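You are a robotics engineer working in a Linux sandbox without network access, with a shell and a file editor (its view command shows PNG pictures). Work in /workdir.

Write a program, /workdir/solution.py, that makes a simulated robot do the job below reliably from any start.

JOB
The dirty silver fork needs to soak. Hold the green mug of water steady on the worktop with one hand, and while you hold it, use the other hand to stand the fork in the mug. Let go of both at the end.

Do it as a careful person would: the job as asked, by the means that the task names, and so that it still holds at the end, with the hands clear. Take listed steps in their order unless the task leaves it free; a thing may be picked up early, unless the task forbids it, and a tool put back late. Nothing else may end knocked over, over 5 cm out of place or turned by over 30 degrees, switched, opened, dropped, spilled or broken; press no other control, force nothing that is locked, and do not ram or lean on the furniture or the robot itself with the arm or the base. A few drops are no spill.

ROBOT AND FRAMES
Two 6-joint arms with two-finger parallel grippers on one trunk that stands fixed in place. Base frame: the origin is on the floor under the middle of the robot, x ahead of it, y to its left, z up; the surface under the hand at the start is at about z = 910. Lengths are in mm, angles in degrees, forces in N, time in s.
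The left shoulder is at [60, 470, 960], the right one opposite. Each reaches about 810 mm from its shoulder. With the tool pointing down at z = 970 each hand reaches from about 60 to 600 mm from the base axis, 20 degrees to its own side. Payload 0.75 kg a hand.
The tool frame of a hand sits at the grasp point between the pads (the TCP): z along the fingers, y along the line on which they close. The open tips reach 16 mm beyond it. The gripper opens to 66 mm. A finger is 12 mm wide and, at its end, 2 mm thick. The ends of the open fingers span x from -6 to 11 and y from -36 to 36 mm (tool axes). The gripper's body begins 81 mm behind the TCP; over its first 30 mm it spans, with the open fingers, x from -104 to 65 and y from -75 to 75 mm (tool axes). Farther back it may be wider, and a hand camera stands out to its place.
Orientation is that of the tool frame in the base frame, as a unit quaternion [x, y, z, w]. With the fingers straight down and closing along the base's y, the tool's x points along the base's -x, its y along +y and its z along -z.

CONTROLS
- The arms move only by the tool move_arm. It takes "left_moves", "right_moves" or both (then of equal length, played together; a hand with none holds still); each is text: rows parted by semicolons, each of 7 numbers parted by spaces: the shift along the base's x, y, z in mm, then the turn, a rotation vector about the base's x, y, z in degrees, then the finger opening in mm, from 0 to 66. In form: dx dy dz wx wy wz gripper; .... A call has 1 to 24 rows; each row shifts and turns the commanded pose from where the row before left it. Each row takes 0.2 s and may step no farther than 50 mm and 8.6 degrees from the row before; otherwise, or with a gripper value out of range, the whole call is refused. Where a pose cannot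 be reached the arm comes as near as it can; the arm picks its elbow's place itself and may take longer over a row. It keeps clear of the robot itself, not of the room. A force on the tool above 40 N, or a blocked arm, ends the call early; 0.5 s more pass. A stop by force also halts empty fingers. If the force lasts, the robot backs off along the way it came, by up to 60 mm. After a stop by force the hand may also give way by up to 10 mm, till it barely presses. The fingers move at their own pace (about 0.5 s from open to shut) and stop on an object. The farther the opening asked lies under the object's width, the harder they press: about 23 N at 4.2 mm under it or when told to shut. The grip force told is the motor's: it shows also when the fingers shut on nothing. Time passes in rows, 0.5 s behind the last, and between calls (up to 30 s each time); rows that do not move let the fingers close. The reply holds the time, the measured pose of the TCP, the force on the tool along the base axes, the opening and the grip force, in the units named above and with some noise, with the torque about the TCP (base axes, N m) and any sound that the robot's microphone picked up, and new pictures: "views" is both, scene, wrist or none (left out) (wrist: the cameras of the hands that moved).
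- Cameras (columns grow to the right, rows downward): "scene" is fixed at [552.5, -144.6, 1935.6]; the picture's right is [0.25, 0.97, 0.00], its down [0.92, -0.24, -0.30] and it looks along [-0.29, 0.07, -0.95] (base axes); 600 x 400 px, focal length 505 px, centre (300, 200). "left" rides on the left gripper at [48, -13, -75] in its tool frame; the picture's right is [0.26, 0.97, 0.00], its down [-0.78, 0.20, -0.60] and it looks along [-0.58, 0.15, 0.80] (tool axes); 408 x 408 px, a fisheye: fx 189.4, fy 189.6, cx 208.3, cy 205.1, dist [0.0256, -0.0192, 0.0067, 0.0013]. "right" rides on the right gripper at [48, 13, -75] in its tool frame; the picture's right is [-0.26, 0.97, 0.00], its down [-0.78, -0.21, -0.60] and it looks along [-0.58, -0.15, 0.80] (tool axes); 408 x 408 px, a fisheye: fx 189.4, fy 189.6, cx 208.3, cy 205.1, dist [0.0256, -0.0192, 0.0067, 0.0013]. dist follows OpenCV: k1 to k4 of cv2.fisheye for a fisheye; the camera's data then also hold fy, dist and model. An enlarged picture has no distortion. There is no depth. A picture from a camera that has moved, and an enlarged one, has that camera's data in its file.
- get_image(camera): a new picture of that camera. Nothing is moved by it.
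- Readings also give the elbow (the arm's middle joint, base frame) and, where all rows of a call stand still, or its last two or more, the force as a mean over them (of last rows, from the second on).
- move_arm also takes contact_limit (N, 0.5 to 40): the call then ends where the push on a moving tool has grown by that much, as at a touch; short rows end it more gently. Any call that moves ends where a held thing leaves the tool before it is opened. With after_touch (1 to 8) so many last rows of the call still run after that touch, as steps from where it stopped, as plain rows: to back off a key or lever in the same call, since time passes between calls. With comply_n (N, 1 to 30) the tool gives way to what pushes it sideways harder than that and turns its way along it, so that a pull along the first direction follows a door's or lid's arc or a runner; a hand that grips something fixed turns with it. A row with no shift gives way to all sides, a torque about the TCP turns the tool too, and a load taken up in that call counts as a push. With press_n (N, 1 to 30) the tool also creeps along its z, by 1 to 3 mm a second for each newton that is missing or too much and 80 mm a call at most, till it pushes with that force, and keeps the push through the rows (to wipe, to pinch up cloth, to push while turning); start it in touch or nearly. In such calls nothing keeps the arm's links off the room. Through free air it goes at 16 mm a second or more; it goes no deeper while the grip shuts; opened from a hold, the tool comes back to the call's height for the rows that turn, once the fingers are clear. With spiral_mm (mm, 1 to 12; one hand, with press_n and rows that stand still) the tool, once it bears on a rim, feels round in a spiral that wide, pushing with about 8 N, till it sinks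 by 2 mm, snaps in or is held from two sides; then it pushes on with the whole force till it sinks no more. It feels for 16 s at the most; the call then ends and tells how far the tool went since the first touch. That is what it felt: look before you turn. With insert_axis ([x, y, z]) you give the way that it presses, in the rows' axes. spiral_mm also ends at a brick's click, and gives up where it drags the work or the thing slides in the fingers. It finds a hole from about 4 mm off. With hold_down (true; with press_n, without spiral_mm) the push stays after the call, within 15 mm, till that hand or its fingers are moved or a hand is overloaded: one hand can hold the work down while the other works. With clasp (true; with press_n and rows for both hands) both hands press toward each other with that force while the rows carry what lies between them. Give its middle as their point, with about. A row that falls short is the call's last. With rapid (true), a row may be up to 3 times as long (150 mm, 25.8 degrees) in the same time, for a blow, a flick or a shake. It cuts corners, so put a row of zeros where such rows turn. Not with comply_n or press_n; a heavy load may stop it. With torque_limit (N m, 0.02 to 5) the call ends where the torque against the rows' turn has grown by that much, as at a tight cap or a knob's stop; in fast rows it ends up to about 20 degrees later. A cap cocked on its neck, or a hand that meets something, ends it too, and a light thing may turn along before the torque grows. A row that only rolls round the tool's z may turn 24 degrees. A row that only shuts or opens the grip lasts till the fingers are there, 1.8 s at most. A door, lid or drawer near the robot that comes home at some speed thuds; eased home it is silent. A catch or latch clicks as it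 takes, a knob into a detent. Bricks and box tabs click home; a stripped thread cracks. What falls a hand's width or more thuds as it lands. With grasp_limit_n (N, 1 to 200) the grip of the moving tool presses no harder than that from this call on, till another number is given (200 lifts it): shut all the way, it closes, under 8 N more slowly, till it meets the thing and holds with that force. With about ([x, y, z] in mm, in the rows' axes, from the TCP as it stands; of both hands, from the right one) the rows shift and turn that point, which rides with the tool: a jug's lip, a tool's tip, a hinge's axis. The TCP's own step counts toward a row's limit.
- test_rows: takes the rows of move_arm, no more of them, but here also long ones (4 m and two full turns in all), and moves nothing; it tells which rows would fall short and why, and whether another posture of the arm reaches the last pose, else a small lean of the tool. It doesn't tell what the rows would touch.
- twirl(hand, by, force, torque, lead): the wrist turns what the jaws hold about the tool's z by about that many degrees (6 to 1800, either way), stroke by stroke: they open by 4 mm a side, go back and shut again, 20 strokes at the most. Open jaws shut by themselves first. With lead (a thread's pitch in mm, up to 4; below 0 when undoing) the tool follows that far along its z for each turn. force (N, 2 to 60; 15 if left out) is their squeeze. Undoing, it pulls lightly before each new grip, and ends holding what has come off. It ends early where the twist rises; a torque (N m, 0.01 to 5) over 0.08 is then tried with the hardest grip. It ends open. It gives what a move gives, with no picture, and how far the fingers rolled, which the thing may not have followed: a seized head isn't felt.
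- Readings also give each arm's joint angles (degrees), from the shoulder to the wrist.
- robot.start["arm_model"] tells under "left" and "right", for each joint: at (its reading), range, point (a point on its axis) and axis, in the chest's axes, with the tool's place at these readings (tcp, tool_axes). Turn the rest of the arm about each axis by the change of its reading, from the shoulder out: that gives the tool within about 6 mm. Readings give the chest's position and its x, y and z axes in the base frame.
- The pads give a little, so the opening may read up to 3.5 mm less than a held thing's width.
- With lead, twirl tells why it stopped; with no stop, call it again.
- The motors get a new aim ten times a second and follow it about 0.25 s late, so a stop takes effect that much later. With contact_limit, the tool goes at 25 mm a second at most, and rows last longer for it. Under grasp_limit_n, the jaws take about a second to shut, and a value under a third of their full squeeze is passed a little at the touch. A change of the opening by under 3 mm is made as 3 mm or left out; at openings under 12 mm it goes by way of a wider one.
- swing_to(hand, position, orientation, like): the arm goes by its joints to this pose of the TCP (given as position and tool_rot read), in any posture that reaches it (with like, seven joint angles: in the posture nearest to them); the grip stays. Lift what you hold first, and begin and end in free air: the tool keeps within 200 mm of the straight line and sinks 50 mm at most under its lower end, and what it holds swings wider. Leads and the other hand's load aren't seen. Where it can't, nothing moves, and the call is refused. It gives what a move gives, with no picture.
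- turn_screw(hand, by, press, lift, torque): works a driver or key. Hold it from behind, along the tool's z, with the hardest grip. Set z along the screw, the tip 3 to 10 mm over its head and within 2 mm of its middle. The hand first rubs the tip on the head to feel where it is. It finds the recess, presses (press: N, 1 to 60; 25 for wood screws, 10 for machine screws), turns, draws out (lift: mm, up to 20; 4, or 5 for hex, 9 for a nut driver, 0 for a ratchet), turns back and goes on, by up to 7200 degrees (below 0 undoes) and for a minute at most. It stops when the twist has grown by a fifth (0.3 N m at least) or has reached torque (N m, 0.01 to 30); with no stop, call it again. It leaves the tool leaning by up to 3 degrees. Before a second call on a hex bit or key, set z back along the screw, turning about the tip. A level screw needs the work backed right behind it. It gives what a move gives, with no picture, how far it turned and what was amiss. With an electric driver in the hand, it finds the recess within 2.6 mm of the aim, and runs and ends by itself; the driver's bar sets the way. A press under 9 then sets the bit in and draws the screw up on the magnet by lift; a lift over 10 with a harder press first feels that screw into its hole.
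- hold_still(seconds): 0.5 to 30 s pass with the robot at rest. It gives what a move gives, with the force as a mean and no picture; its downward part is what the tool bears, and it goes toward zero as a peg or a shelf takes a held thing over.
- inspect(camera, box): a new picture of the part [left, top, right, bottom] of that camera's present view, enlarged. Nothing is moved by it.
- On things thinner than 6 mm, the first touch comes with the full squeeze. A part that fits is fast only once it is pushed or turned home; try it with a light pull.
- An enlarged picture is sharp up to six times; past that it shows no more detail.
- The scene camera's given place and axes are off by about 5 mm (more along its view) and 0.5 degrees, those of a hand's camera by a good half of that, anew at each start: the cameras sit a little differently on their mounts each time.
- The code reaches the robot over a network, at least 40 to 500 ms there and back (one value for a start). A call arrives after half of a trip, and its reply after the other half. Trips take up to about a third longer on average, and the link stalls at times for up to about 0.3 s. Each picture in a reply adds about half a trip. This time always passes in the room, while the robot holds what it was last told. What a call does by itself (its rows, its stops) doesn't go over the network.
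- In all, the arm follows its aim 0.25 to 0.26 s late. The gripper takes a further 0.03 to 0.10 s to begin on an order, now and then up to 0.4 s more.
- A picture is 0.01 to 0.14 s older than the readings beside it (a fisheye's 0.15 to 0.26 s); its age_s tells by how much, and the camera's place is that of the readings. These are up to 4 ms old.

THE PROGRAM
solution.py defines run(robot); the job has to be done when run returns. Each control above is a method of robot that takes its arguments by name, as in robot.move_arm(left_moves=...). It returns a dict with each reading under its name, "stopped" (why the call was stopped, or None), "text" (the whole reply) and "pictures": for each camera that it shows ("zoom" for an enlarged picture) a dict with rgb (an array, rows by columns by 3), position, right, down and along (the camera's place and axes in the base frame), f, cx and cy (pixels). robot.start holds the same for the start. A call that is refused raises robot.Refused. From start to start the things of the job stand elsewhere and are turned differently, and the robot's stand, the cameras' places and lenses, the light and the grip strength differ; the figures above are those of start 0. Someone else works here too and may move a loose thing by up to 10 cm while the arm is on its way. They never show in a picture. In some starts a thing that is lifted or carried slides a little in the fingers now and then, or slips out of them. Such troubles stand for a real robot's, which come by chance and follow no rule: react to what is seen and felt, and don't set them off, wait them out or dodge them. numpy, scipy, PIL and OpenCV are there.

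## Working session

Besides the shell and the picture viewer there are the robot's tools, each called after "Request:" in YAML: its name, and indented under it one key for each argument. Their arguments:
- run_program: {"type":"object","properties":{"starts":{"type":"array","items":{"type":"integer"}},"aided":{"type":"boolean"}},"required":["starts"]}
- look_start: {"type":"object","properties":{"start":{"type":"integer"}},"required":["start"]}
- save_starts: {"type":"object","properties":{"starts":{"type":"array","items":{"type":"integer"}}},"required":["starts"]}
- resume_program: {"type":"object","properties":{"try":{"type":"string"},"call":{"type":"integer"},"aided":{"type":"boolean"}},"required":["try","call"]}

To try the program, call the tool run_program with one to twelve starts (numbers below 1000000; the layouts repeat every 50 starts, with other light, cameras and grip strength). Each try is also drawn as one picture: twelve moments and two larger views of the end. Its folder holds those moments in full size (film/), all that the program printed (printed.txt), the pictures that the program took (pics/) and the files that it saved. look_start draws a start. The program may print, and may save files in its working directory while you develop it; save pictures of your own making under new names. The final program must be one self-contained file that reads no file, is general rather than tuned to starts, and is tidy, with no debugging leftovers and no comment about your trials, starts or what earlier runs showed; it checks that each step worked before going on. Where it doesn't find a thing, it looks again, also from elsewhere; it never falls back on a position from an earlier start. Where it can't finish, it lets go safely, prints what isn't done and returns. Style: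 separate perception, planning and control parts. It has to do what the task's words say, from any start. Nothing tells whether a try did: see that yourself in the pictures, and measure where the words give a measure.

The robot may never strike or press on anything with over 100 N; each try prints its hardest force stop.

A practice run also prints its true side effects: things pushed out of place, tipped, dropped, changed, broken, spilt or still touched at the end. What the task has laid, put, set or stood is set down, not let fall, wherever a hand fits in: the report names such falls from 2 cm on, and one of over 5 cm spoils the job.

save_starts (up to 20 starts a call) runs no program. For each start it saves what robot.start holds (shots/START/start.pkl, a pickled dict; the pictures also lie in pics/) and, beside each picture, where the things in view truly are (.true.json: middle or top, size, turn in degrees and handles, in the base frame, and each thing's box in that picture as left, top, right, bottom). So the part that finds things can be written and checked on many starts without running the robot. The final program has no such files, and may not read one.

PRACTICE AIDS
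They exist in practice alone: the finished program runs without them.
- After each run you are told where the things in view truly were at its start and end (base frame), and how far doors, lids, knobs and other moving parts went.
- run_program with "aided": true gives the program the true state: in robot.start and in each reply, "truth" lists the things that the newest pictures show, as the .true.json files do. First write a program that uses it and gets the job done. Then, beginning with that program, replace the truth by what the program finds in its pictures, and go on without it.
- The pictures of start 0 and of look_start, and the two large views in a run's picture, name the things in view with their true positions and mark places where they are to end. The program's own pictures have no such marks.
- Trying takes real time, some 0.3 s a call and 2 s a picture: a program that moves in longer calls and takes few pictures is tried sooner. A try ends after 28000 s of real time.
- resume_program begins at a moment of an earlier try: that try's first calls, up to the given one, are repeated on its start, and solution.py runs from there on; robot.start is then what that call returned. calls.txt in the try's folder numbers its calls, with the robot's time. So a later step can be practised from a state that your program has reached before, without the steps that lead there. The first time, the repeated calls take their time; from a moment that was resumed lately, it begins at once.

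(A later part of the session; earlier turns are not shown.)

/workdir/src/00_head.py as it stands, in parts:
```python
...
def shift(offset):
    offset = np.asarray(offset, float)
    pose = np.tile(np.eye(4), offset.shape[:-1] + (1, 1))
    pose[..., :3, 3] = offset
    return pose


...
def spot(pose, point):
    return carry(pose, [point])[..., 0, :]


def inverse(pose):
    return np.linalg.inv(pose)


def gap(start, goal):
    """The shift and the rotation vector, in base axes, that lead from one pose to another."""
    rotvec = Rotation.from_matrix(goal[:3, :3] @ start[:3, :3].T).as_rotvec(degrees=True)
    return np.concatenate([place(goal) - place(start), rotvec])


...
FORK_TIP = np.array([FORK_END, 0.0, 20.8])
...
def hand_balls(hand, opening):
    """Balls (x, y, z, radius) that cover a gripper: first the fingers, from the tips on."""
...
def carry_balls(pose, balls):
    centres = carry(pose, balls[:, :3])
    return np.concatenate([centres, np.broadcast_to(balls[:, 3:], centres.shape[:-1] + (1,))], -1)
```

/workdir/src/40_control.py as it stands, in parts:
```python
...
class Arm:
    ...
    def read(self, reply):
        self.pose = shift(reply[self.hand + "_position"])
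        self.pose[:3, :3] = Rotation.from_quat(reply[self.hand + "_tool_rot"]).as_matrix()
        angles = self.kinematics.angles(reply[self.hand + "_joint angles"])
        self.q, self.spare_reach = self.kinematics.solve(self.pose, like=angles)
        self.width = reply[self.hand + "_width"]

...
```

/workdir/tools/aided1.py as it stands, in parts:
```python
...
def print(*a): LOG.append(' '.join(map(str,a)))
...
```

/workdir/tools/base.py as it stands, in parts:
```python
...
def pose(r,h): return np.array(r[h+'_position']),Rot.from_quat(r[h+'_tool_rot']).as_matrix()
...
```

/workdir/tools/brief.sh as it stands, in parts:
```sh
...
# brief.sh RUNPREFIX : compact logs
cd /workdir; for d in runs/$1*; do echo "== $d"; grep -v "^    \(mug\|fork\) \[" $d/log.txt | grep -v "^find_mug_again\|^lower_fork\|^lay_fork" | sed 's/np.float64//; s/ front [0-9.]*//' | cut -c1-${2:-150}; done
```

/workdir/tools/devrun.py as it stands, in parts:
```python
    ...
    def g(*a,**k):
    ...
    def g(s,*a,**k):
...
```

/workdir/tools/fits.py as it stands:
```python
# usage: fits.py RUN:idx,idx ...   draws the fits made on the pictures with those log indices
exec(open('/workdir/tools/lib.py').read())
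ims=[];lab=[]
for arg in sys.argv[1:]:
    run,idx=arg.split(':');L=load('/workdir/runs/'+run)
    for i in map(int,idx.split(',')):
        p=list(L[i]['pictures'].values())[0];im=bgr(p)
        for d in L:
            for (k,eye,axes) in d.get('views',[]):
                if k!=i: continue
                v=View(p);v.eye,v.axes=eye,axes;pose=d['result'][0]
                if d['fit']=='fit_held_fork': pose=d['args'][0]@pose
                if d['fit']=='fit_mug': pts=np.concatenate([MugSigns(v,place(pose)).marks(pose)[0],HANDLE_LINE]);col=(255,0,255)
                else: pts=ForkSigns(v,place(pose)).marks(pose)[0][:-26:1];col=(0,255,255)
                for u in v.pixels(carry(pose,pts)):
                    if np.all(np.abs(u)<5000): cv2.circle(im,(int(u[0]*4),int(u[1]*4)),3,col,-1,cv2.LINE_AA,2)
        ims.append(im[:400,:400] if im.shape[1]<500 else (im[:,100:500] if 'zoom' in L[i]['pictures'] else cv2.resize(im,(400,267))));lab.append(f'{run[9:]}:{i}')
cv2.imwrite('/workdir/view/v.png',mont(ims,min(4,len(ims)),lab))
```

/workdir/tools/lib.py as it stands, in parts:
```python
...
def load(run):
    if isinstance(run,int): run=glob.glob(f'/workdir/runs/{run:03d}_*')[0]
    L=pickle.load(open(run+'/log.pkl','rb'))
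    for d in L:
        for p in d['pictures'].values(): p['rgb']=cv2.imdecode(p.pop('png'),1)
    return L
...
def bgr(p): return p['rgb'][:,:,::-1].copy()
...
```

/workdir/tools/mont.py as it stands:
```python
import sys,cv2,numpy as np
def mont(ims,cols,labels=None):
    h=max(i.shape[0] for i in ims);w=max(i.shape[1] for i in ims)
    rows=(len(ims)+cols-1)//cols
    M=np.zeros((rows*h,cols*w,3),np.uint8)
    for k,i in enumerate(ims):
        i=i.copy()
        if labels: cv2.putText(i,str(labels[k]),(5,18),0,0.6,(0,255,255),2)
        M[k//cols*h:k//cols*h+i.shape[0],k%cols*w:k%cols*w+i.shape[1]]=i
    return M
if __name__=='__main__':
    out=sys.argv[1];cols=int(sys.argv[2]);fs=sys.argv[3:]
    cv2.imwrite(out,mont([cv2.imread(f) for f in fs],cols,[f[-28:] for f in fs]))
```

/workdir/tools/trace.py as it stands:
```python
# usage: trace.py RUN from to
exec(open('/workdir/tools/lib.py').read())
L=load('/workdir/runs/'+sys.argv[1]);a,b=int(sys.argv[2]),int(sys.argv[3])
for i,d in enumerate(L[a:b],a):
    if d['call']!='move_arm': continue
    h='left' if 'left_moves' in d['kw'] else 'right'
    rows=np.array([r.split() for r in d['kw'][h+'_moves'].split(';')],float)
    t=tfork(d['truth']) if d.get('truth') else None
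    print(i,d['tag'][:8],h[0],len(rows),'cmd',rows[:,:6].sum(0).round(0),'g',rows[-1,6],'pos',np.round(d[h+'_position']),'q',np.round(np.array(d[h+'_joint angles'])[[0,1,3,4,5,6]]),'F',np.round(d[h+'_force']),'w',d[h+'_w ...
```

```bash
cd /workdir && cat runs/020_start19/log.txt | sed 's/np.float64//g' | cut -c1-220 | head -90
```

```text
    mug [6] [-40, -17, 0, 0, 0, 36] 0.59 1.22  
    fork [8] [-2, -2, 0, 0, 0, -2] 0.62 0.47  
survey fork(552 -49 910 y-125) mug(384 -28 910 y36) front 292.0 | F 547 -51 921 y-126 t0 z910 M 379 -29 y36
pick 3.2 right ['lay', 0.0, 120.0, 0.0, 180.0, 0.5, 2.5]
    fork [12] [-4, 0, -5, -3, -5, 3] 0.56 0.59  
    fork [15] [-3, 4, 6, 1, -1, 1] 0.56 0.39  
    touch True moved [ 3.  2. -5.  1. -1. -0.] above limit 23 w 34.0
    held_fork [24] [0, 2, -5, 2, -5, -2] 0.58 0.47  
take_fork w 5.8 | F 549 -55 956 y-126 t0 z945 M 379 -29 y36
    touch True moved [  1.  -0. -12.  -0.  -1.   0.] above limit 31 w 5.8
lay_fork | F 443 -224 921 y-166 t0 z910 M 379 -29 y36
    mug [37] [-40, -17, 0, 0, 0, 36] 0.59 1.2  
    fork [39] [-7, -1, 0, 0, 0, -1] 0.63 0.41  
survey fork(450 -222 910 y-164) mug(384 -28 910 y36) front 292.0 | F 443 -224 921 y-166 t0 z910 M 379 -29 y36
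pick 0.7 right [-46.0, 90.0, 180.0, 0.0, 'H', 180.0, 180.0, 16.0, 34.0, 0.4, 0.2]
    fork [43] [2, -4, -4, -1, -3, 2] 0.7 0.5  
    fork [46] [-3, 2, -1, 0, 0, 1] 0.57 0.16  
    touch True moved [ 3.  2. -4.  1. -1.  0.] above limit 25 w 34.0
    held_fork [55] [5, 1, -5, 0, 6, 0] 0.74 0.01  
take_fork w 8.8 | F 443 -224 956 y-166 t1 z944 M 379 -29 y36
    mug [58] [-40, -17, 0, 0, 0, 36] 0.59 1.19  
find_mug_again (384 -28 910 y36) | F 443 -224 957 y-166 t1 z944 M 379 -29 y36
finish ((0.5), ('H', 285, 180, 16, 48, 0.5, 0.0))
    held_fork [62] [-1, 2, -13, -1, 11, 1] 0.6 0.01  
    mug [65] [0, 0, 0, 0, 0, 0] 0.52 1.2  
    mug [68] [-8, 0, -3, 2, 0, 2] 0.43 1.43  
    mug [72] [-5, 2, -2, -1, 1, 0] 0.43 0.46  
    mug [74] [0, 0, 0, 0, 0, 1] 0.53 1.15  
    raised_fork [65, 68, 72] [0, -48, 34, -14, 3, 2] [0.26, 0.62, 0.38] [0.18, 0.1, 0.12] tips [ 387.  -82. 1065.] | F 379 -32 1148 y-87 t65 z1055 M 379 -29 y36
    mug [78] [-12, 0, -3, 2, 0, 3] 0.43 1.68  
    mug [81] [-6, 6, -1, 0, 0, 2] 0.39 0.66  
    mug [84] [-6, 2, -2, 0, 1, 0] 0.44 0.45  
    mug [86] [0, 0, 0, 0, 0, 1] 0.53 1.14  
    raised_fork [65, 68, 72, 78, 81, 84] [-1, -49, 32, -14, 2, 0] [0.26, 0.56, 0.39, 0.57, 0.41, 0.45] [0.21, 0.07, 0.13, 0.03, 0.01, 0.13] tips [ 386.  -83. 1063.] | F 379 -31 1148 y-87 t65 z1054 M 379 -29 y36
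!! approach_mug the tines aren't to be seen over the mug | F 379 -31 1148 y-87 t65 z1054 M 379 -29 y36
    mug [91] [-40, -17, 0, 0, 0, 36] 0.46 1.2  
find_mug_again (384 -28 910 y36) | F 379 -31 1147 y-87 t65 z1054 M 379 -29 y36
finish ((0.5), ('H', 225, 0, 16, 44, 0.4, 0.0))
    held_fork [94] [11, 2, -4, -3, 4, 2] 0.63 0.01  
    mug [97] [0, 0, 0, 0, 0, 1] 0.6 1.22  
    mug [100] [-8, 1, -2, 2, 0, 3] 0.43 1.42  
    mug [103] [-5, 3, -2, 1, 0, 1] 0.37 0.5  
    mug [105] [0, 0, 0, 0, 0, 1] 0.67 1.12  
    raised_fork [97, 100, 103] [-40, -30, 10, 8, 8, -7] [0.08, 0.32, 0.59] [0.29, 0.12, 0.14] tips [ 340.  -60. 1044.] | F 347 -65 1141 y144 t87 z1042 M 379 -29 y36
    mug [109] [-12, 0, -3, 1, 0, 4] 0.47 1.58  
    mug [112] [-7, 5, -2, 0, 0, 1] 0.34 0.67  
    mug [116] [-4, 3, -2, 1, 0, 1] 0.38 0.42  
    mug [118] [0, 0, 0, 0, 0, 0] 0.67 1.12  
    raised_fork [97, 100, 103, 109, 112, 116] [-51, -31, 13, -8, 24, -2] [0.41, 0.52, 0.65, 0.53, 0.56, 0.65] [0.4, 0.08, 0.17, 0.02, 0.07, 0.13] tips [ 329.  -60. 1046.] | F 346 -65 1144 y142 t88 z1045 M 379 -29 y36
!! approach_mug the tines aren't to be seen over the mug | F 346 -65 1144 y142 t88 z1045 M 379 -29 y36
    mug [123] [-40, -17, 0, 0, 0, 36] 0.59 1.21  
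find_mug_again (384 -28 910 y36) | F 346 -65 1145 y141 t88 z1046 M 379 -29 y36
finish ((0.5), ('H', 225, 0, 16, 44, 0.4, 0.0))
    held_fork [125] [-11, -3, 1, -1, 2, 0] 0.7 0.05  
    mug [128] [0, 0, 0, 0, 0, 1] 0.59 1.22  
    mug [131] [-8, 0, -3, 2, 0, 2] 0.44 1.5  
    mug [134] [-5, 2, -2, 1, 0, 1] 0.38 0.53  
    mug [136] [0, 0, 0, 0, 0, 0] 0.67 1.13  
    raised_fork [128, 131, 134] [-34, -35, -3, 3, 6, 0] [0.12, 0.16, 0.49] [0.15, 0.13, 0.13] tips [ 344.  -67. 1035.] | F 351 -65 1135 y151 t86 z1036 M 379 -29 y36
    mug [140] [-10, 1, -1, 2, 0, 4] 0.48 1.61  
    mug [143] [-7, 5, -2, 0, 0, 1] 0.34 0.65  
    mug [146] [-4, 3, -2, 1, -1, 1] 0.39 0.41  
    mug [148] [0, 0, 0, 0, 0, 0] 0.67 1.13  
    raised_fork [128, 131, 134, 140, 143, 146] [-26, -9, 1, 18, 1, 1] [0.11, 0.3, 0.59, 0.25, 0.54, 0.61] [0.02, 0.03, 0.22, 0.05, 0.07, 0.17] tips [ 353.  -41. 1040.] | F 351 -64 1135 y151 t86 z1037 M 379 -29 y36
!! approach_mug the tines aren't to be seen over the mug | F 351 -64 1135 y151 t86 z1037 M 379 -29 y36
    mug [153] [-40, -17, 0, 0, 0, 36] 0.59 1.21  
find_mug_again (384 -28 910 y36) | F 351 -64 1135 y151 t86 z1036 M 379 -29 y36
finish ((0.5), ('H', 225, 0, 16, 44, 0.4, 0.0))
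    held_fork [155] [8, 2, 1, -1, 0, 1] 0.66 0.05  
    mug [158] [0, 0, 0, 0, 0, 1] 0.59 1.21  
    mug [161] [-8, 1, -2, 2, 0, 3] 0.43 1.44  
    mug [164] [-5, 2, -2, 1, 0, 1] 0.38 0.52  
    mug [166] [0, 0, 0, 0, 0, 1] 0.67 1.13  
    raised_fork [158, 161, 164] [-43, -27, 9, 7, 11, -7] [0.04, 0.21, 0.54] [0.38, 0.12, 0.12] tips [ 341.  -59. 1050.] | F 350 -65 1148 y145 t87 z1049 M 379 -29 y36
    mug [170] [-11, 0, -2, 1, 0, 4] 0.48 1.63  
    mug [173] [-7, 5, -2, 0, 0, 1] 0.35 0.7  
    mug [176] [-5, 3, -2, 1, 0, 1] 0.38 0.52  
    mug [178] [0, 0, 0, 0, 0, 0] 0.67 1.13  
    raised_fork [158, 161, 164, 170, 173, 176] [-48, -22, 13, 3, 17, -4] [0.16, 0.23, 0.59, 0.32, 0.55, 0.63] [0.55, 0.06, 0.16, 0.04, 0.09, 0.16] tips [ 336.  -55. 1053.] | F 350 -65 1151 y143 t87 z1052 M 379 -29 y36
!! approach_mug the tines aren't to be seen over the mug | F 350 -65 1151 y143 t87 z1052 M 379 -29 y36
    mug [183] [-40, -17, 0, 0, 0, 36] 0.59 1.2  
find_mug_again (384 -28 910 y36) | F 349 -65 1152 y143 t87 z1054 M 379 -29 y36
finish ((0.5), ('H', 225, 0, 16, 44, 0.4, 0.0))
    held_fork [185] [-9, -2, 0, 0, 1, 0] 0.7 0.05  
    mug [188] [0, 0, 0, 0, 0, 1] 0.59 1.21  
    mug [191] [-9, 0, -2, 2, 0, 3] 0.43 1.47  
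    mug [194] [-5, 2, -2, 1, 0, 1] 0.37 0.53  
    mug [196] [0, 0, 0, 0, 0, 0] 0.67 1.14  
    raised_fork [188, 191, 194] [-42, -27, -6, 5, 14, -3] [0.11, 0.21, 0.59] [0.38, 0.14, -0.0] tips [ 339.  -59. 1035.] | F 351 -64 1131 y151 t85 z1032 M 379 -29 y36
    mug [200] [-12, 0, -3, 2, 0, 3] 0.47 1.66  
```

```bash
cd /workdir && cat runs/020_start25/log.txt | sed 's/np.float64//g' | cut -c1-220 | head -90
```

```text
    mug [6] [-52, 0, 0, 0, 0, 2] 0.79 1.32  
    fork [8] [-2, 0, 0, 0, 0, 1] 0.67 0.45  
survey fork(372 -15 910 y-147) mug(451 108 910 y2) front 236.0 | F 375 -15 921 y-147 t0 z910 M 453 109 y2
pick 3.2 right ['lay', -25.0, 105.0, 0.0, 0.0, 0.0, 2.9]
    fork [13] [-4, -59, -1, 0, -1, 2] 0.59 0.37  
!! take_fork the fork isn't where it was | F 356 -103 921 y-149 t0 z910 M 453 109 y2
    mug [20] [-52, 0, 0, 0, 0, 2] 0.79 1.32  
    fork [22] [-4, -2, 0, 0, 0, 0] 0.61 0.43  
survey fork(354 -102 910 y-148) mug(451 108 910 y2) front 236.0 | F 356 -103 921 y-149 t0 z910 M 453 109 y2
pick 1.8 right [-46.0, 90.0, 180.0, 0.0, 'T', 255.0, 90.0, 16.0, 42.0, 1.3, 0.5]
    fork [26] [1, -4, -7, 0, -3, 1] 0.69 0.51  
    fork [29] [-2, 0, 3, 0, -1, 0] 0.56 0.23  
    touch True moved [-0.  0. -7.  0. -0.  0.] above limit 23 w 33.7
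    held_fork [36] [1, -2, -1, 0, 0, 1] 0.74 0.15  
take_fork w 8.5 | F 354 -99 965 y-148 t0 z953 M 453 109 y2
    mug [39] [-52, 0, 0, 0, 0, 2] 0.78 1.32  
find_mug_again (451 108 910 y2) | F 354 -99 965 y-148 t1 z953 M 453 109 y2
finish ((1.7), ('T', 225, 90, 16, 44, 1.3, 0.5))
    held_fork [42] [-1, 0, 1, 0, -3, 0] 0.69 0.16  
    mug [45] [0, 0, 0, 0, 0, 0] 0.67 1.29  
    mug [48] [8, -2, 6, 0, 4, 3] 0.43 1.59  
    mug [51] [8, -16, 9, -1, 0, 3] 0.38 1.25  
    mug [53] [0, 0, 0, 0, 0, 0] 0.67 1.27  
    raised_fork [45, 48, 51] [-5, -4, 11, 2, 3, 0] [0.35, 0.51, 0.2] [0.47, 0.1, 0.04] tips [ 444.  101. 1052.] | F 467 81 1140 y118 t96 z1043 M 453 109 y2
approach_mug err [-5. -4. 11.]
    mug [59] [-5, -3, 0, -2, 2, 3] 0.4 0.79  
!! stop left 61 stopped in row 7 (left hand): the force on the tool passed its limit at 45 N (the readings q [-20.  36.  65. -62.  70.  95.]
!! hold_mug the left arm was stopped | F 467 82 1139 y118 t96 z1042 M 452 108 y-4
    mug [67] [-53, 4, 0, 0, 0, -4] 0.63 1.32  
find_mug_again (451 107 910 y-4) | F 467 82 1139 y118 t96 z1042 M 452 108 y-4
finish ((1.8), ('T', 225, 90, 16, 37, 1.3, 0.5))
    held_fork [69] [0, 0, -1, 0, 0, 0] 0.68 0.16  
    mug [72] [0, 0, 0, 0, 0, 0] 0.68 1.34  
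    mug [75] [8, -2, 5, 0, 4, 3] 0.44 1.55  
    mug [79] [9, -15, 8, -1, 0, 3] 0.35 1.22  
    mug [81] [0, 0, 0, 0, 0, 0] 0.7 1.3  
    raised_fork [72, 75, 79] [-7, -5, 16, 2, 3, 2] [0.3, 0.5, 0.24] [0.46, 0.11, 0.1] tips [ 443.  100. 1052.] | F 466 80 1139 y119 t95 z1042 M 452 108 y-4
approach_mug err [-7. -5. 16.]
    mug [85] [-4, -1, 0, -1, 1, 3] 0.38 0.83  
    mug [90] [0, -7, 0, 0, 0, -15] 0.63 0.9  
hold_mug w 10.0 | F 465 79 1141 y118 t95 z1044 M 452 101 y-19
    touch False moved [  0.  -3. -40.   2.  -1.  -0.] above limit -4 w 8.5
    touch True moved [ 0. -1. -7.  1. -1.  0.] above limit 42 w 8.5
lower_fork 
    mug [111] [-49, 16, 0, 0, 0, -17] 0.73 1.54  
find_mug_again (442 99 910 y-17) | F 463 81 998 y133 t61 z908 M 444 100 y-17
    mug [113] [0, 0, 0, 0, 0, 0] 0.72 1.56  
    standing_fork [113] [] [0.48] [0.06]  | F 463 81 998 y133 t61 z908 M 444 100 y-17
check_end | F 463 81 998 y133 t61 z908 M 444 100 y-17
calls 116 real 245 clock 154.9
```

```bash
cd /workdir && python3 tools/fits.py 020_start19:43,46,55,62,94,125,155,185 && python3 tools/trace.py 020_start19 44 64
```

```text
45 take_for r 7 cmd [  2.  -2. -58.  -2.  -2.   2.] g 34.0 pos [ 496. -214.  942.] q [32. 31. 68. -3. 80. 15.] F [4. 2. 7.] w 33.7  
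48 take_for r 4 cmd [ -4.   5. -13.   0.   0.   1.] g 34.0 pos [ 492. -211.  927.] q [32. 31. 71. -3. 77. 14.] F [7. 4. 4.] w 33.7  
49 take_for r 3 cmd [ 3.  1. 15.  1. -1.  0.] g 34.0 pos [ 491. -210.  929.] q [32. 31. 71. -3. 77. 14.] F [-11.  -6.  -7.] w 33.7  
50 take_for r 8 cmd [0. 0. 0. 0. 0. 0.] g 34.0 pos [ 494. -208.  926.] q [32. 30. 72. -3. 75. 14.] F [15. 10. 14.] w 34.0  P
51 take_for r 8 cmd [0. 0. 0. 0. 0. 0.] g 34.0 pos [ 494. -208.  926.] q [32. 30. 72. -3. 75. 14.] F [ 8.  5. 11.] w 34.0  P
52 take_for r 4 cmd [0. 0. 0. 0. 0. 0.] g 0.0 pos [ 494. -208.  925.] q [32. 30. 72. -3. 75. 14.] F [-2. -1.  6.] w 8.8  P
53 take_for r 9 cmd [-0.  2. 46.  1. -0. -0.] g 0.0 pos [ 492. -207.  952.] q [32. 30. 67. -2. 81. 14.] F [ -6.  -4. -10.] w 8.8  
54 take_for r 4 cmd [ 1. -1. 13.  0. -2.  0.] g 0.0 pos [ 493. -206.  959.] q [32. 30. 66. -2. 82. 14.] F [ -2.  -2. -10.] w 8.8  
60  r 24 cmd [-137.  191.  257.   72.  -35.   76.] g 0.0 pos [ 361.  -15. 1242.] q [ 38.  17.  62.  70.  70. -78.] F [0. 0. 5.] w 8.8  
61  r 4 cmd [ 18.  14. -55.  -4.   5.   0.] g 0.0 pos [ 378.   -1. 1187.] q [ 38.  22.  63.  70.  70. -78.] F [4. 1. 7.] w 8.8  
```

View /workdir/view/v.png

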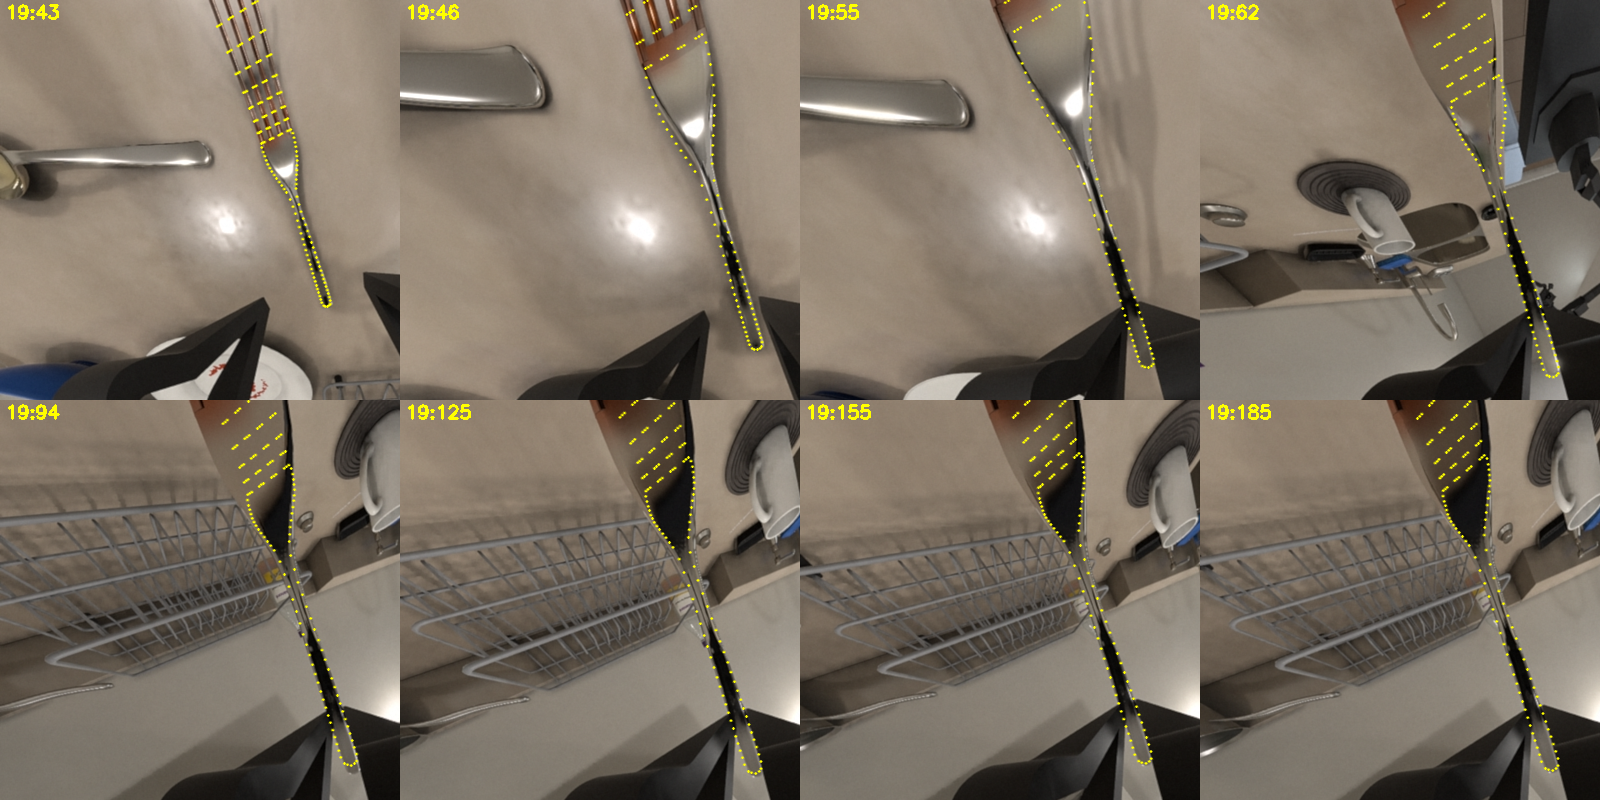

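```bash
cd /workdir && cat > /tmp/e.py <<'E'
exec(open('/workdir/tools/lib.py').read())
for run in sorted(glob.glob('/workdir/runs/01[2389]_*')+glob.glob('/workdir/runs/020_*')):
    L=pickle.load(open(run+'/log.pkl','rb'))
    nominal=None;out=[]
    for i,d in enumerate(L):
        if d.get('fit')=='fit_held_fork':
            tool,held=d['args']
            if d['tag']=='take_fork': nominal=held;seq=[]
            r=d['result'];seq.append((gap(np.eye(4),inverse(nominal)@r[0]),r[1],r[2]));cur=r[0] if r[1]>0.42 else held
        if d.get('fit')=='fit_raised_fork':
            fork=d['args'][0];found=d['result'][0]
            tool=fork@inverse(cur)
            e0=spot(found,FORK_TIP)-spot(tool@nominal,FORK_TIP);e1=spot(found,FORK_TIP)-spot(fork,FORK_TIP)
            R=(tool@nominal)[:3,:3]
            ax=np.degrees(np.arccos(abs(nominal[2,0])))
            print(run[14:],'pitch',round(np.degrees(np.arccos(nominal[2,0]))),'nomerr',(e0@R).round(0),'fiterr',(e1@R).round(0),' held:',*[f"[{g[0]:.0f} {g[2]:.0f} sw{g[4]:.0f} {o:.2f} {t:.2f}]" for g,o,t in seq[:3]])
            break
E
python3 /tmp/e.py
```

```text
012_start0 pitch 75 nomerr [-12.  -1.  -7.] fiterr [ -8.   5. -10.]  held: [-4 2 sw-2 0.64 0.17] [-3 -1 sw-3 0.66 0.11]
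012_start5 pitch 48 nomerr [ -6.  -2. -32.] fiterr [ -6.  -0. -19.]  held: [-1 -6 sw4 0.44 0.03] [-5 -12 sw10 0.42 0.06]
012_start7 pitch 105 nomerr [  4. -10.  15.] fiterr [ 11. -11.  13.]  held: [-3 1 sw-3 0.77 0.05] [-6 -1 sw-2 0.72 0.05]
013_start1 pitch 60 nomerr [-13.  10. -10.] fiterr [-13.  10.   3.]  held: [2 -0 sw2 0.69 0.60] [-2 -2 sw6 0.68 0.58]
013_start10 pitch 60 nomerr [-1. -5.  9.] fiterr [-3. -4.  3.]  held: [0 1 sw-3 0.62 0.51] [2 4 sw-2 0.63 0.54]
013_start15 pitch 62 nomerr [  6.  14. -24.] fiterr [ 7. 16. -7.]  held: [0 3 sw-1 0.66 0.43] [-3 -4 sw7 0.77 0.51]
013_start17 pitch 60 nomerr [-13. -36.  -2.] fiterr [-15. -33.  -3.]  held: [1 2 sw-2 0.66 0.48] [1 0 sw-1 0.62 0.65]
013_start2 pitch 62 nomerr [  8.  22. -24.] fiterr [  4.  25. -24.]  held: [2 5 sw-3 0.63 0.40] [1 2 sw1 0.67 0.38] [3 3 sw2 0.79 0.60]
013_start26 pitch 60 nomerr [-6. -2. 12.] fiterr [-10.  -1.  14.]  held: [1 2 sw2 0.63 0.55] [3 3 sw3 0.72 0.70]
013_start3 pitch 60 nomerr [-6.  7. -4.] fiterr [-10.  10.  -2.]  held: [3 -0 sw2 0.62 0.53] [3 2 sw2 0.58 0.57]
013_start32 pitch 60 nomerr [51. 29. -4.] fiterr [46. 31.  5.]  held: [1 -2 sw3 0.66 0.52] [3 -2 sw4 0.77 0.65]
018_start17 pitch 60 nomerr [-3.  7. -7.] fiterr [-1.  7. -9.]  held: [-0 2 sw-2 0.66 0.45] [-2 0 sw-1 0.67 0.68]
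018_start2 pitch 60 nomerr [  1.  19. -12.] fiterr [ -3.  19. -13.]  held: [5 2 sw1 0.64 0.54] [4 4 sw2 0.71 0.65]
018_start4 pitch 75 nomerr [ -1.   9. -27.] fiterr [-4. 11. -7.]  held: [0 -1 sw2 0.54 0.35] [1 -7 sw7 0.71 0.39]
018_start6 pitch 75 nomerr [-1.  0.  0.] fiterr [-5. -3.  2.]  held: [-0 2 sw1 0.49 0.38] [3 2 sw3 0.64 0.44]
018_start8 pitch 90 nomerr [-14.  19.   5.] fiterr [-14.  14.   8.]  held: [0 -4 sw1 0.73 0.09] [-0 -3 sw-0 0.62 0.13]
018_start9 pitch 90 nomerr [-2. -0.  6.] fiterr [-5. -2. 22.]  held: [3 -7 sw2 0.70 0.11] [2 -12 sw3 0.63 0.09]
019_start11 pitch 75 nomerr [-7.  5. -1.] fiterr [-10.   6.  -6.]  held: [2 2 sw-1 0.58 0.35] [4 3 sw-2 0.72 0.33]
019_start12 pitch 60 nomerr [-16. -19.  12.] fiterr [-16. -18.   9.]  held: [-3 1 sw-1 0.62 0.54] [-0 2 sw-0 0.74 0.65]
019_start13 pitch 105 nomerr [ -8. -11.  -2.] fiterr [27. -7. 37.]  held: [-4 -10 sw6 0.78 0.01] [-38 -15 sw14 0.59 0.01]
019_start14 pitch 60 nomerr [-15. -17. -18.] fiterr [-12. -16.  -3.]  held: [-3 -6 sw4 0.51 0.03] [-5 -7 sw5 0.52 0.04]
019_start16 pitch 60 nomerr [  3. -16.  -3.] fiterr [  4. -15. -11.]  held: [-0 5 sw-2 0.68 0.50] [-1 8 sw-0 0.73 0.57]
019_start18 pitch 60 nomerr [ 2.  4. -9.] fiterr [ 1.  6. 10.]  held: [1 -0 sw1 0.69 0.55] [-1 -5 sw8 0.71 0.47]
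019_start19 pitch 90 nomerr [ 10.   4. -12.] fiterr [2. 3. 3.]  held: [6 -3 sw5 0.72 0.03] [6 -4 sw7 0.75 0.02]
019_start8 pitch 90 nomerr [-8. 18.  4.] fiterr [-7. 15. 10.]  held: [1 -4 sw1 0.73 0.15] [-1 -4 sw1 0.62 0.18]
020_start19 pitch 90 nomerr [-3. -7. 10.] fiterr [ -8. -12.  57.]  held: [5 -5 sw6 0.74 0.01] [3 -18 sw17 0.60 0.01]
020_start20 pitch 60 nomerr [ -6. -13.   3.] fiterr [ -6. -13.   3.]  held: [-0 -1 sw3 0.71 0.59] [0 1 sw0 0.71 0.68]
020_start21 pitch 90 nomerr [-6.  4.  5.] fiterr [-8.  2. 11.]  held: [-1 -0 sw1 0.69 0.05] [1 -1 sw3 0.62 0.05]
020_start22 pitch 90 nomerr [  5.  13. -15.] fiterr [ 2. 14. -7.]  held: [2 -3 sw3 0.66 0.17] [2 -3 sw3 0.69 0.19]
020_start23 pitch 60 nomerr [ 7. 10. -7.] fiterr [ 4.  1. -0.]  held: [1 2 sw1 0.56 0.52] [2 -1 sw3 0.50 0.50]
020_start24 pitch 75 nomerr [-13.   4.  -4.] fiterr [-19.   8.  -1.]  held: [0 -0 sw0 0.59 0.43] [5 1 sw2 0.62 0.45]
020_start25 pitch 90 nomerr [-12.  -5.   9.] fiterr [-11.  -4.   5.]  held: [1 -1 sw0 0.74 0.15] [0 0 sw-2 0.69 0.16]
020_start27 pitch 75 nomerr [-2.  6. -3.] fiterr [-2.  6.  4.]  held: [-4 -4 sw1 0.46 0.16] [-0 -7 sw-0 0.53 0.21]
```

```bash
cd /workdir && python3 tools/trace.py 020_start25 46 112 | cut -c1-200; python3 tools/fits.py 020_start25:45,48,51,59,67,79,85,90
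```

```text
47 approach l 19 cmd [ 110. -239.  -96.  -50.  -22.  -64.] g 66.0 pos [ 439.  240. 1083.] q [   6.    6.  110.   84.   74. -112.] F [1. 1. 5.] w 65.9  
50 approach l 11 cmd [ 96. -73. -76.  23.  -3. -15.] g 66.0 pos [ 534.  168. 1008.] q [ 16.  36.  63.  57.  80. -95.] F [-23.   7.   1.] w 65.9  
56 hold_mug l 6 cmd [  4. -39.  -9.  -1.   0.   4.] g 30.0 pos [ 543.  136. 1008.] q [ 18.  37.  62.  59.  74. -93.] F [-14.  10.   9.] w 30.0  
57 hold_mug l 3 cmd [-10.  -5. -13.   1.   2.  -1.] g 30.0 pos [ 543.  136. 1008.] q [ 18.  37.  62.  59.  74. -94.] F [ 8.  6. 18.] w 30.0  
58 hold_mug l 3 cmd [ -7.  -5. -11.   1.   2.  -1.] g 30.0 pos [ 542.  136. 1007.] q [ 18.  37.  63.  59.  74. -94.] F [10.  9. 22.] w 30.0  
61 hold_mug l 9 cmd [-10. -32. -30.  -1.   4.   3.] g 30.0 pos [ 541.  121. 1010.] q [ 20.  36.  64.  62.  70. -94.] F [-10.   2.  -2.] w 30.0 stopped in row 7 (left hand): the force on the tool passe
62  l 3 cmd [0. 0. 0. 0. 0. 0.] g 30.0 pos [ 540.  122. 1010.] q [ 20.  36.  64.  62.  70. -94.] F [-7.  1. -2.] w 30.0  
63  l 7 cmd [-4. 37. 34.  3. -1. -2.] g 30.0 pos [ 539.  157. 1027.] q [ 16.  35.  62.  58.  78. -92.] F [-1. -1. -8.] w 30.0  
64  l 4 cmd [  2.  -3. -33.   1.   3.   0.] g 30.0 pos [ 538.  157. 1020.] q [ 16.  35.  63.  58.  77. -93.] F [-1.  1.  6.] w 30.0  
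65  l 22 cmd [-212.  324.  161.   22.   12.   86.] g 66.0 pos [ 330.  481. 1182.] q [-10. -31. 100.  10.  84. -21.] F [10. -0.  9.] w 65.9  
71  r 3 cmd [-4. -6. 13.  1. -0. -1.] g 0.0 pos [ 470.   68. 1170.] q [ 57.  27.  74.  39. -23. -22.] F [15. 17.  1.] w 8.5  
74 approach l 19 cmd [ 110. -241.  -99.  -51.  -22.  -64.] g 66.0 pos [ 436.  241. 1086.] q [   6.    4.  110.   84.   74. -112.] F [4. 1. 5.] w 65.9  
77 approach l 11 cmd [ 92. -81. -81.  23.  -0.  -7.] g 66.0 pos [525. 163. 998.] q [ 17.  30.  75.  59.  69. -94.] F [-15.   6.  -1.] w 65.9  
78 approach l 3 cmd [ 1. -3.  8. -0. -0. -1.] g 66.0 pos [ 527.  160. 1007.] q [ 17.  30.  73.  58.  70. -93.] F [-20.   7.  -3.] w 65.9  
84 hold_mug l 6 cmd [  9. -36.  -8.  -2.   0.   4.] g 30.0 pos [535. 124. 996.] q [ 21.  33.  72.  60.  64. -90.] F [-19.   9.  -2.] w 30.0  
87 hold_mug l 7 cmd [ -6. -23. -27.  -1.   2.   3.] g 30.0 pos [534. 102. 976.] q [ 23.  34.  74.  64.  58. -91.] F [6. 0. 6.] w 29.6  
88 hold_mug l 3 cmd [-6. -1. 12. -0. -1. -1.] g 30.0 pos [531. 101. 974.] q [ 23.  34.  74.  63.  58. -90.] F [18. -5.  2.] w 29.2  
89 hold_mug l 6 cmd [0. 0. 0. 0. 0. 0.] g 0.0 pos [526.  98. 974.] q [ 24.  34.  74.  63.  58. -91.] F [ 4. -1.  0.] w 10.0  
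92 lower_fo r 8 cmd [ 11.   5. -63.  -2.   1.  -0.] g 0.0 pos [ 473.   67. 1134.] q [ 56.  28.  78.  31. -27. -15.] F [3. 3. 6.] w 8.5  
93 lower_fo r 3 cmd [ 1. -3. 23.  3. -1.  0.] g 0.0 pos [ 475.   65. 1139.] q [ 56.  28.  78.  29. -28. -12.] F [-7. -8. -3.] w 8.5  
94 lower_fo r 8 cmd [0. 0. 0. 0. 0. 0.] g 0.0 pos [ 474.   62. 1134.] q [ 56.  29.  79.  27. -31.  -9.] F [2. 3. 7.] w 8.5  P
95 lower_fo r 8 cmd [0. 0. 0. 0. 0. 0.] g 0.0 pos [ 475.   62. 1123.] q [ 56.  30.  80.  26. -32.  -8.] F [2. 3. 6.] w 8.5  P
96 lower_fo r 8 cmd [0. 0. 0. 0. 0. 0.] g 0.0 pos [ 475.   62. 1116.] q [ 56.  30.  81.  25. -33.  -7.] F [2. 4. 6.] w 8.5  P
97 lower_fo r 8 cmd [0. 0. 0. 0. 0. 0.] g 0.0 pos [ 475.   62. 1107.] q [ 56.  31.  82.  24. -34.  -6.] F [3. 3. 5.] w 8.5  P
98 lower_fo r 8 cmd [0. 0. 0. 0. 0. 0.] g 0.0 pos [ 475.   62. 1099.] q [ 56.  31.  82.  24. -36.  -5.] F [2. 4. 7.] w 8.5  P
99 lower_fo r 9 cmd [ -8.  10. -45.  -1.   2.   0.] g 0.0 pos [ 468.   70. 1054.] q [ 57.  35.  84.  24. -39.  -4.] F [2. 0. 5.] w 8.5  
100 lower_fo r 8 cmd [0. 0. 0. 0. 0. 0.] g 0.0 pos [ 468.   70. 1046.] q [ 57.  36.  84.  23. -41.  -3.] F [1. 0. 8.] w 8.5  P
101 lower_fo r 8 cmd [0. 0. 0. 0. 0. 0.] g 0.0 pos [ 468.   70. 1046.] q [ 57.  36.  84.  23. -41.  -3.] F [1. 1. 7.] w 8.5  P
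102 lower_fo r 3 cmd [0. 0. 0. 0. 0. 0.] g 34.0 pos [ 468.   70. 1046.] q [ 57.  36.  84.  23. -41.  -3.] F [-0. -0.  2.] w 33.7  
103 lower_fo r 9 cmd [-37. -33.  23.   2.  -1.   0.] g 34.0 pos [ 433.   42. 1038.] q [ 59.  30.  97.  23. -47.  -1.] F [11. 16. -5.] w 33.7  
104 lower_fo r 10 cmd [ 2. -2. 67.  1. -0. -0.] g 34.0 pos [ 433.   41. 1099.] q [ 59.  24.  94.  27. -40.  -6.] F [ -1.  -0. -10.] w 33.7  
105  l 3 cmd [0. 0. 0. 0. 0. 0.] g 30.0 pos [526.  99. 974.] q [ 24.  34.  75.  63.  58. -91.] F [-2.  1. -2.] w 30.3  
106  l 10 cmd [-4. 56. 43. -0. -1.  0.] g 30.0 pos [ 524.  149. 1009.] q [ 18.  28.  78.  62.  64. -91.] F [19. -8. -2.] w 30.3  
107 check_en l 21 cmd [-194.  329.  149.   23.   16.   75.] g 66.0 pos [ 332.  480. 1179.] q [-10. -31. 100.  11.  83. -21.] F [11. -1. 10.] w 65.9  
108 check_en r 24 cmd [ -97. -512.   48.  -49.   51.  -25.] g 66.0 pos [ 339. -475. 1178.] q [ -9. -30. 101.  11.  81. -20.] F [10. -0.  9.] w 65.5  
109 check_en r 2 cmd [-9. -4. -0. -0.  1. -1.] g 66.0 pos [ 330. -480. 1178.] q [-10. -31. 101.  11.  83. -21.] F [10. -0.  6.] w 65.5  
```

View /workdir/view/v.png

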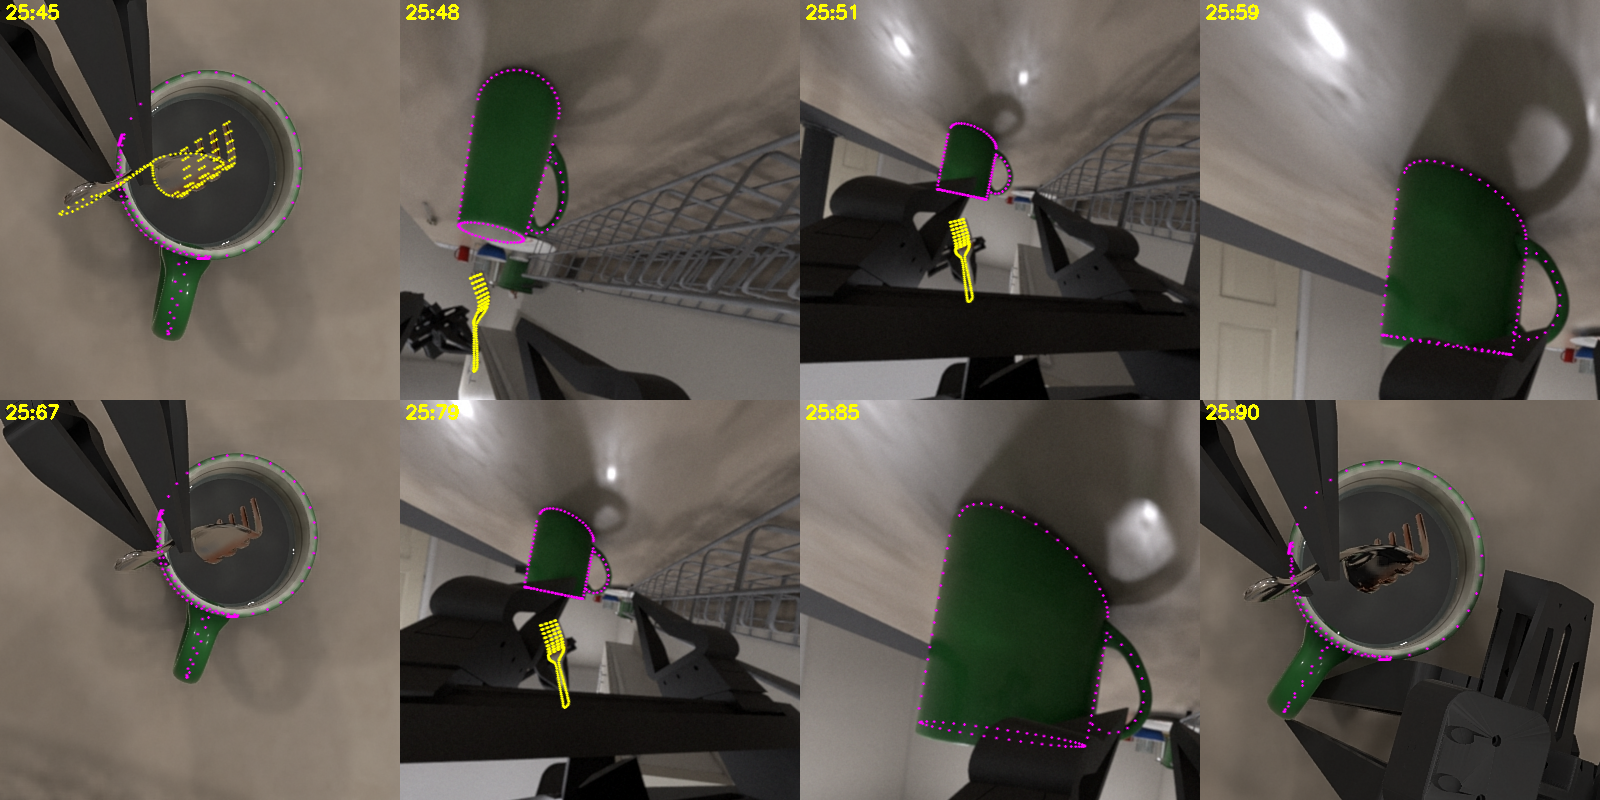

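```bash
cd /workdir && ls runs/020_start25 runs/020_start25/film; cat runs/020_start25/printed.txt | tail -5; python3 - <<'E'
import json
T=json.load(open('/workdir/shots/25/pics/000_scene.true.json'))['things']
for t in T: print(t['name'],t['centre'],t.get('size'),t.get('yaw'),t.get('foot_top_z'))
E
```

```text
runs/020_start25:
calls.txt
film
film.png
log.pkl
log.txt
pics
printed.txt
solution.py

runs/020_start25/film:
00_0s.png
01_8s.png
02_29s.png
03_43s.png
04_51s.png
05_64s.png
06_85s.png
07_92s.png
08_111s.png
09_123s.png
10_148s.png
11_156s.png
Done: the fork stands in the mug, and both hands are clear.
dirty mug [472.0, 110.0, 957.0] [116.0, 78.0, 95.0] 2.0 [910.0, 1005.0]
dirty fork [375.0, -15.0, 921.0] [195.0, 25.0, 22.0] -147.0 [910.0, 932.0]Traceback (most recent call last):
  File "<stdin>", line 3, in <module>
KeyError: 'centre'
```

```bash
cd /workdir && python3 - <<'E'
exec(open('/workdir/tools/lib.py').read())
T=json.load(open('/workdir/shots/25/pics/000_scene.true.json'))['things']
for t in T[2:]: print(t)
L=load('/workdir/runs/020_start25')
H=[d for d in L if 'heights' in d][-1]['heights']
ims=[cv2.imread(f'runs/020_start25/film/{n}.png') for n in ('05_64s','06_85s','08_111s','09_123s')]
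print(ims[0].shape)
h=cv2.applyColorMap((H*1.9).astype(np.uint8),cv2.COLORMAP_JET)
for i in (56,61,89):
    d=L[i];pose=shift(d['left_position']);pose[:3,:3]=Rotation.from_quat(d['left_tool_rot']).as_matrix()
    b=carry_balls(pose,hand_balls('left',30))
    print(i,b[28:].round(0).tolist())
h=cv2.resize(h,None,fx=2,fy=2,interpolation=cv2.INTER_NEAREST)
for bb in b: cv2.circle(h,(int((bb[1]+760)/2),int((bb[0]-120)/2)),int(bb[3]/2),(255,255,255),1)
sc=bgr(L[19]['pictures']['scene']) if 'scene' in L[19]['pictures'] else bgr(L[0]['pictures']['scene'])
out=np.zeros((900,1500,3),np.uint8)
out[:h.shape[0],:h.shape[1]]=h
out[:400,800:1400]=sc
for k,im in enumerate(ims[:3]):
    im=cv2.resize(im,(500,int(500*im.shape[0]/im.shape[1])));out[420:420+im.shape[0],500*k:500*k+500]=im[:480]
cv2.imwrite('view/v.png',out)
E
```

```text
{'name': 'mug coffee', 'top': [454.0, 109.0, 917.0], 'size': [51.0, 51.0], 'yaw': 2.0}
{'name': 'dirty spoon', 'centre': [317.0, -300.0, 919.0], 'size': [189.0, 39.0, 18.0], 'yaw': -90.0, 'tilt': 0, 'foot_top_z': [910.0, 928.0], 'handles': [[317.0, -274.0, 918.0]], 'box': [88, 165, 186, 201]}
{'name': 'dirty mug', 'centre': [540.0, 412.0, 963.0], 'size': [116.0, 78.0, 95.0], 'yaw': -90.0, 'tilt': 0, 'foot_top_z': [916.0, 1011.0], 'handles': [[540.0, 358.0, 971.0]]}
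{'name': 'round trivet', 'centre': [538.0, 426.0, 913.0], 'size': [170.0, 170.0, 6.0], 'yaw': -90.0, 'tilt': 0, 'foot_top_z': [910.0, 916.0], 'box': [455, 368, 549, 400]}
(400, 640, 3)
56 [[491.0, 218.0, 1066.0, 21.0], [520.0, 214.0, 1067.0, 21.0], [549.0, 211.0, 1068.0, 21.0], [578.0, 208.0, 1069.0, 21.0], [607.0, 205.0, 1070.0, 21.0], [493.0, 228.0, 1049.0, 21.0], [522.0, 225.0, 1050.0, 21.0], [551.0, 222.0, 1051.0, 21.0], [580.0, 219.0, 1052.0, 21.0], [608.0, 216.0, 1053.0, 21.0], [544.0, 187.0, 1145.0, 32.0], [547.0, 209.0, 1114.0, 22.0], [540.0, 231.0, 1005.0, 15.0], [553.0, 249.0, 1081.0, 38.0], [555.0, 279.0, 1099.0, 38.0], [557.0, 304.0, 1115.0, 40.0]]
61 [[486.0, 203.0, 1064.0, 21.0], [515.0, 201.0, 1065.0, 21.0], [544.0, 199.0, 1066.0, 21.0], [573.0, 197.0, 1068.0, 21.0], [602.0, 194.0, 1069.0, 21.0], [488.0, 213.0, 1046.0, 21.0], [517.0, 211.0, 1048.0, 21.0], [546.0, 209.0, 1049.0, 21.0], [575.0, 207.0, 1051.0, 21.0], [604.0, 204.0, 1052.0, 21.0], [539.0, 178.0, 1144.0, 32.0], [542.0, 198.0, 1112.0, 22.0], [536.0, 216.0, 1002.0, 15.0], [547.0, 238.0, 1077.0, 38.0], [548.0, 268.0, 1095.0, 38.0], [550.0, 294.0, 1110.0, 40.0]]
89 [[465.0, 170.0, 1035.0, 21.0], [494.0, 172.0, 1034.0, 21.0], [523.0, 173.0, 1033.0, 21.0], [552.0, 175.0, 1032.0, 21.0], [581.0, 177.0, 1031.0, 21.0], [464.0, 180.0, 1018.0, 21.0], [493.0, 182.0, 1017.0, 21.0], [522.0, 184.0, 1016.0, 21.0], [551.0, 186.0, 1015.0, 21.0], [580.0, 188.0, 1014.0, 21.0], [527.0, 149.0, 1110.0, 32.0], [525.0, 171.0, 1079.0, 22.0], [507.0, 191.0, 971.0, 15.0], [521.0, 212.0, 1046.0, 38.0], [520.0, 241.0, 1064.0, 38.0], [518.0, 267.0, 1080.0, 40.0]]
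```

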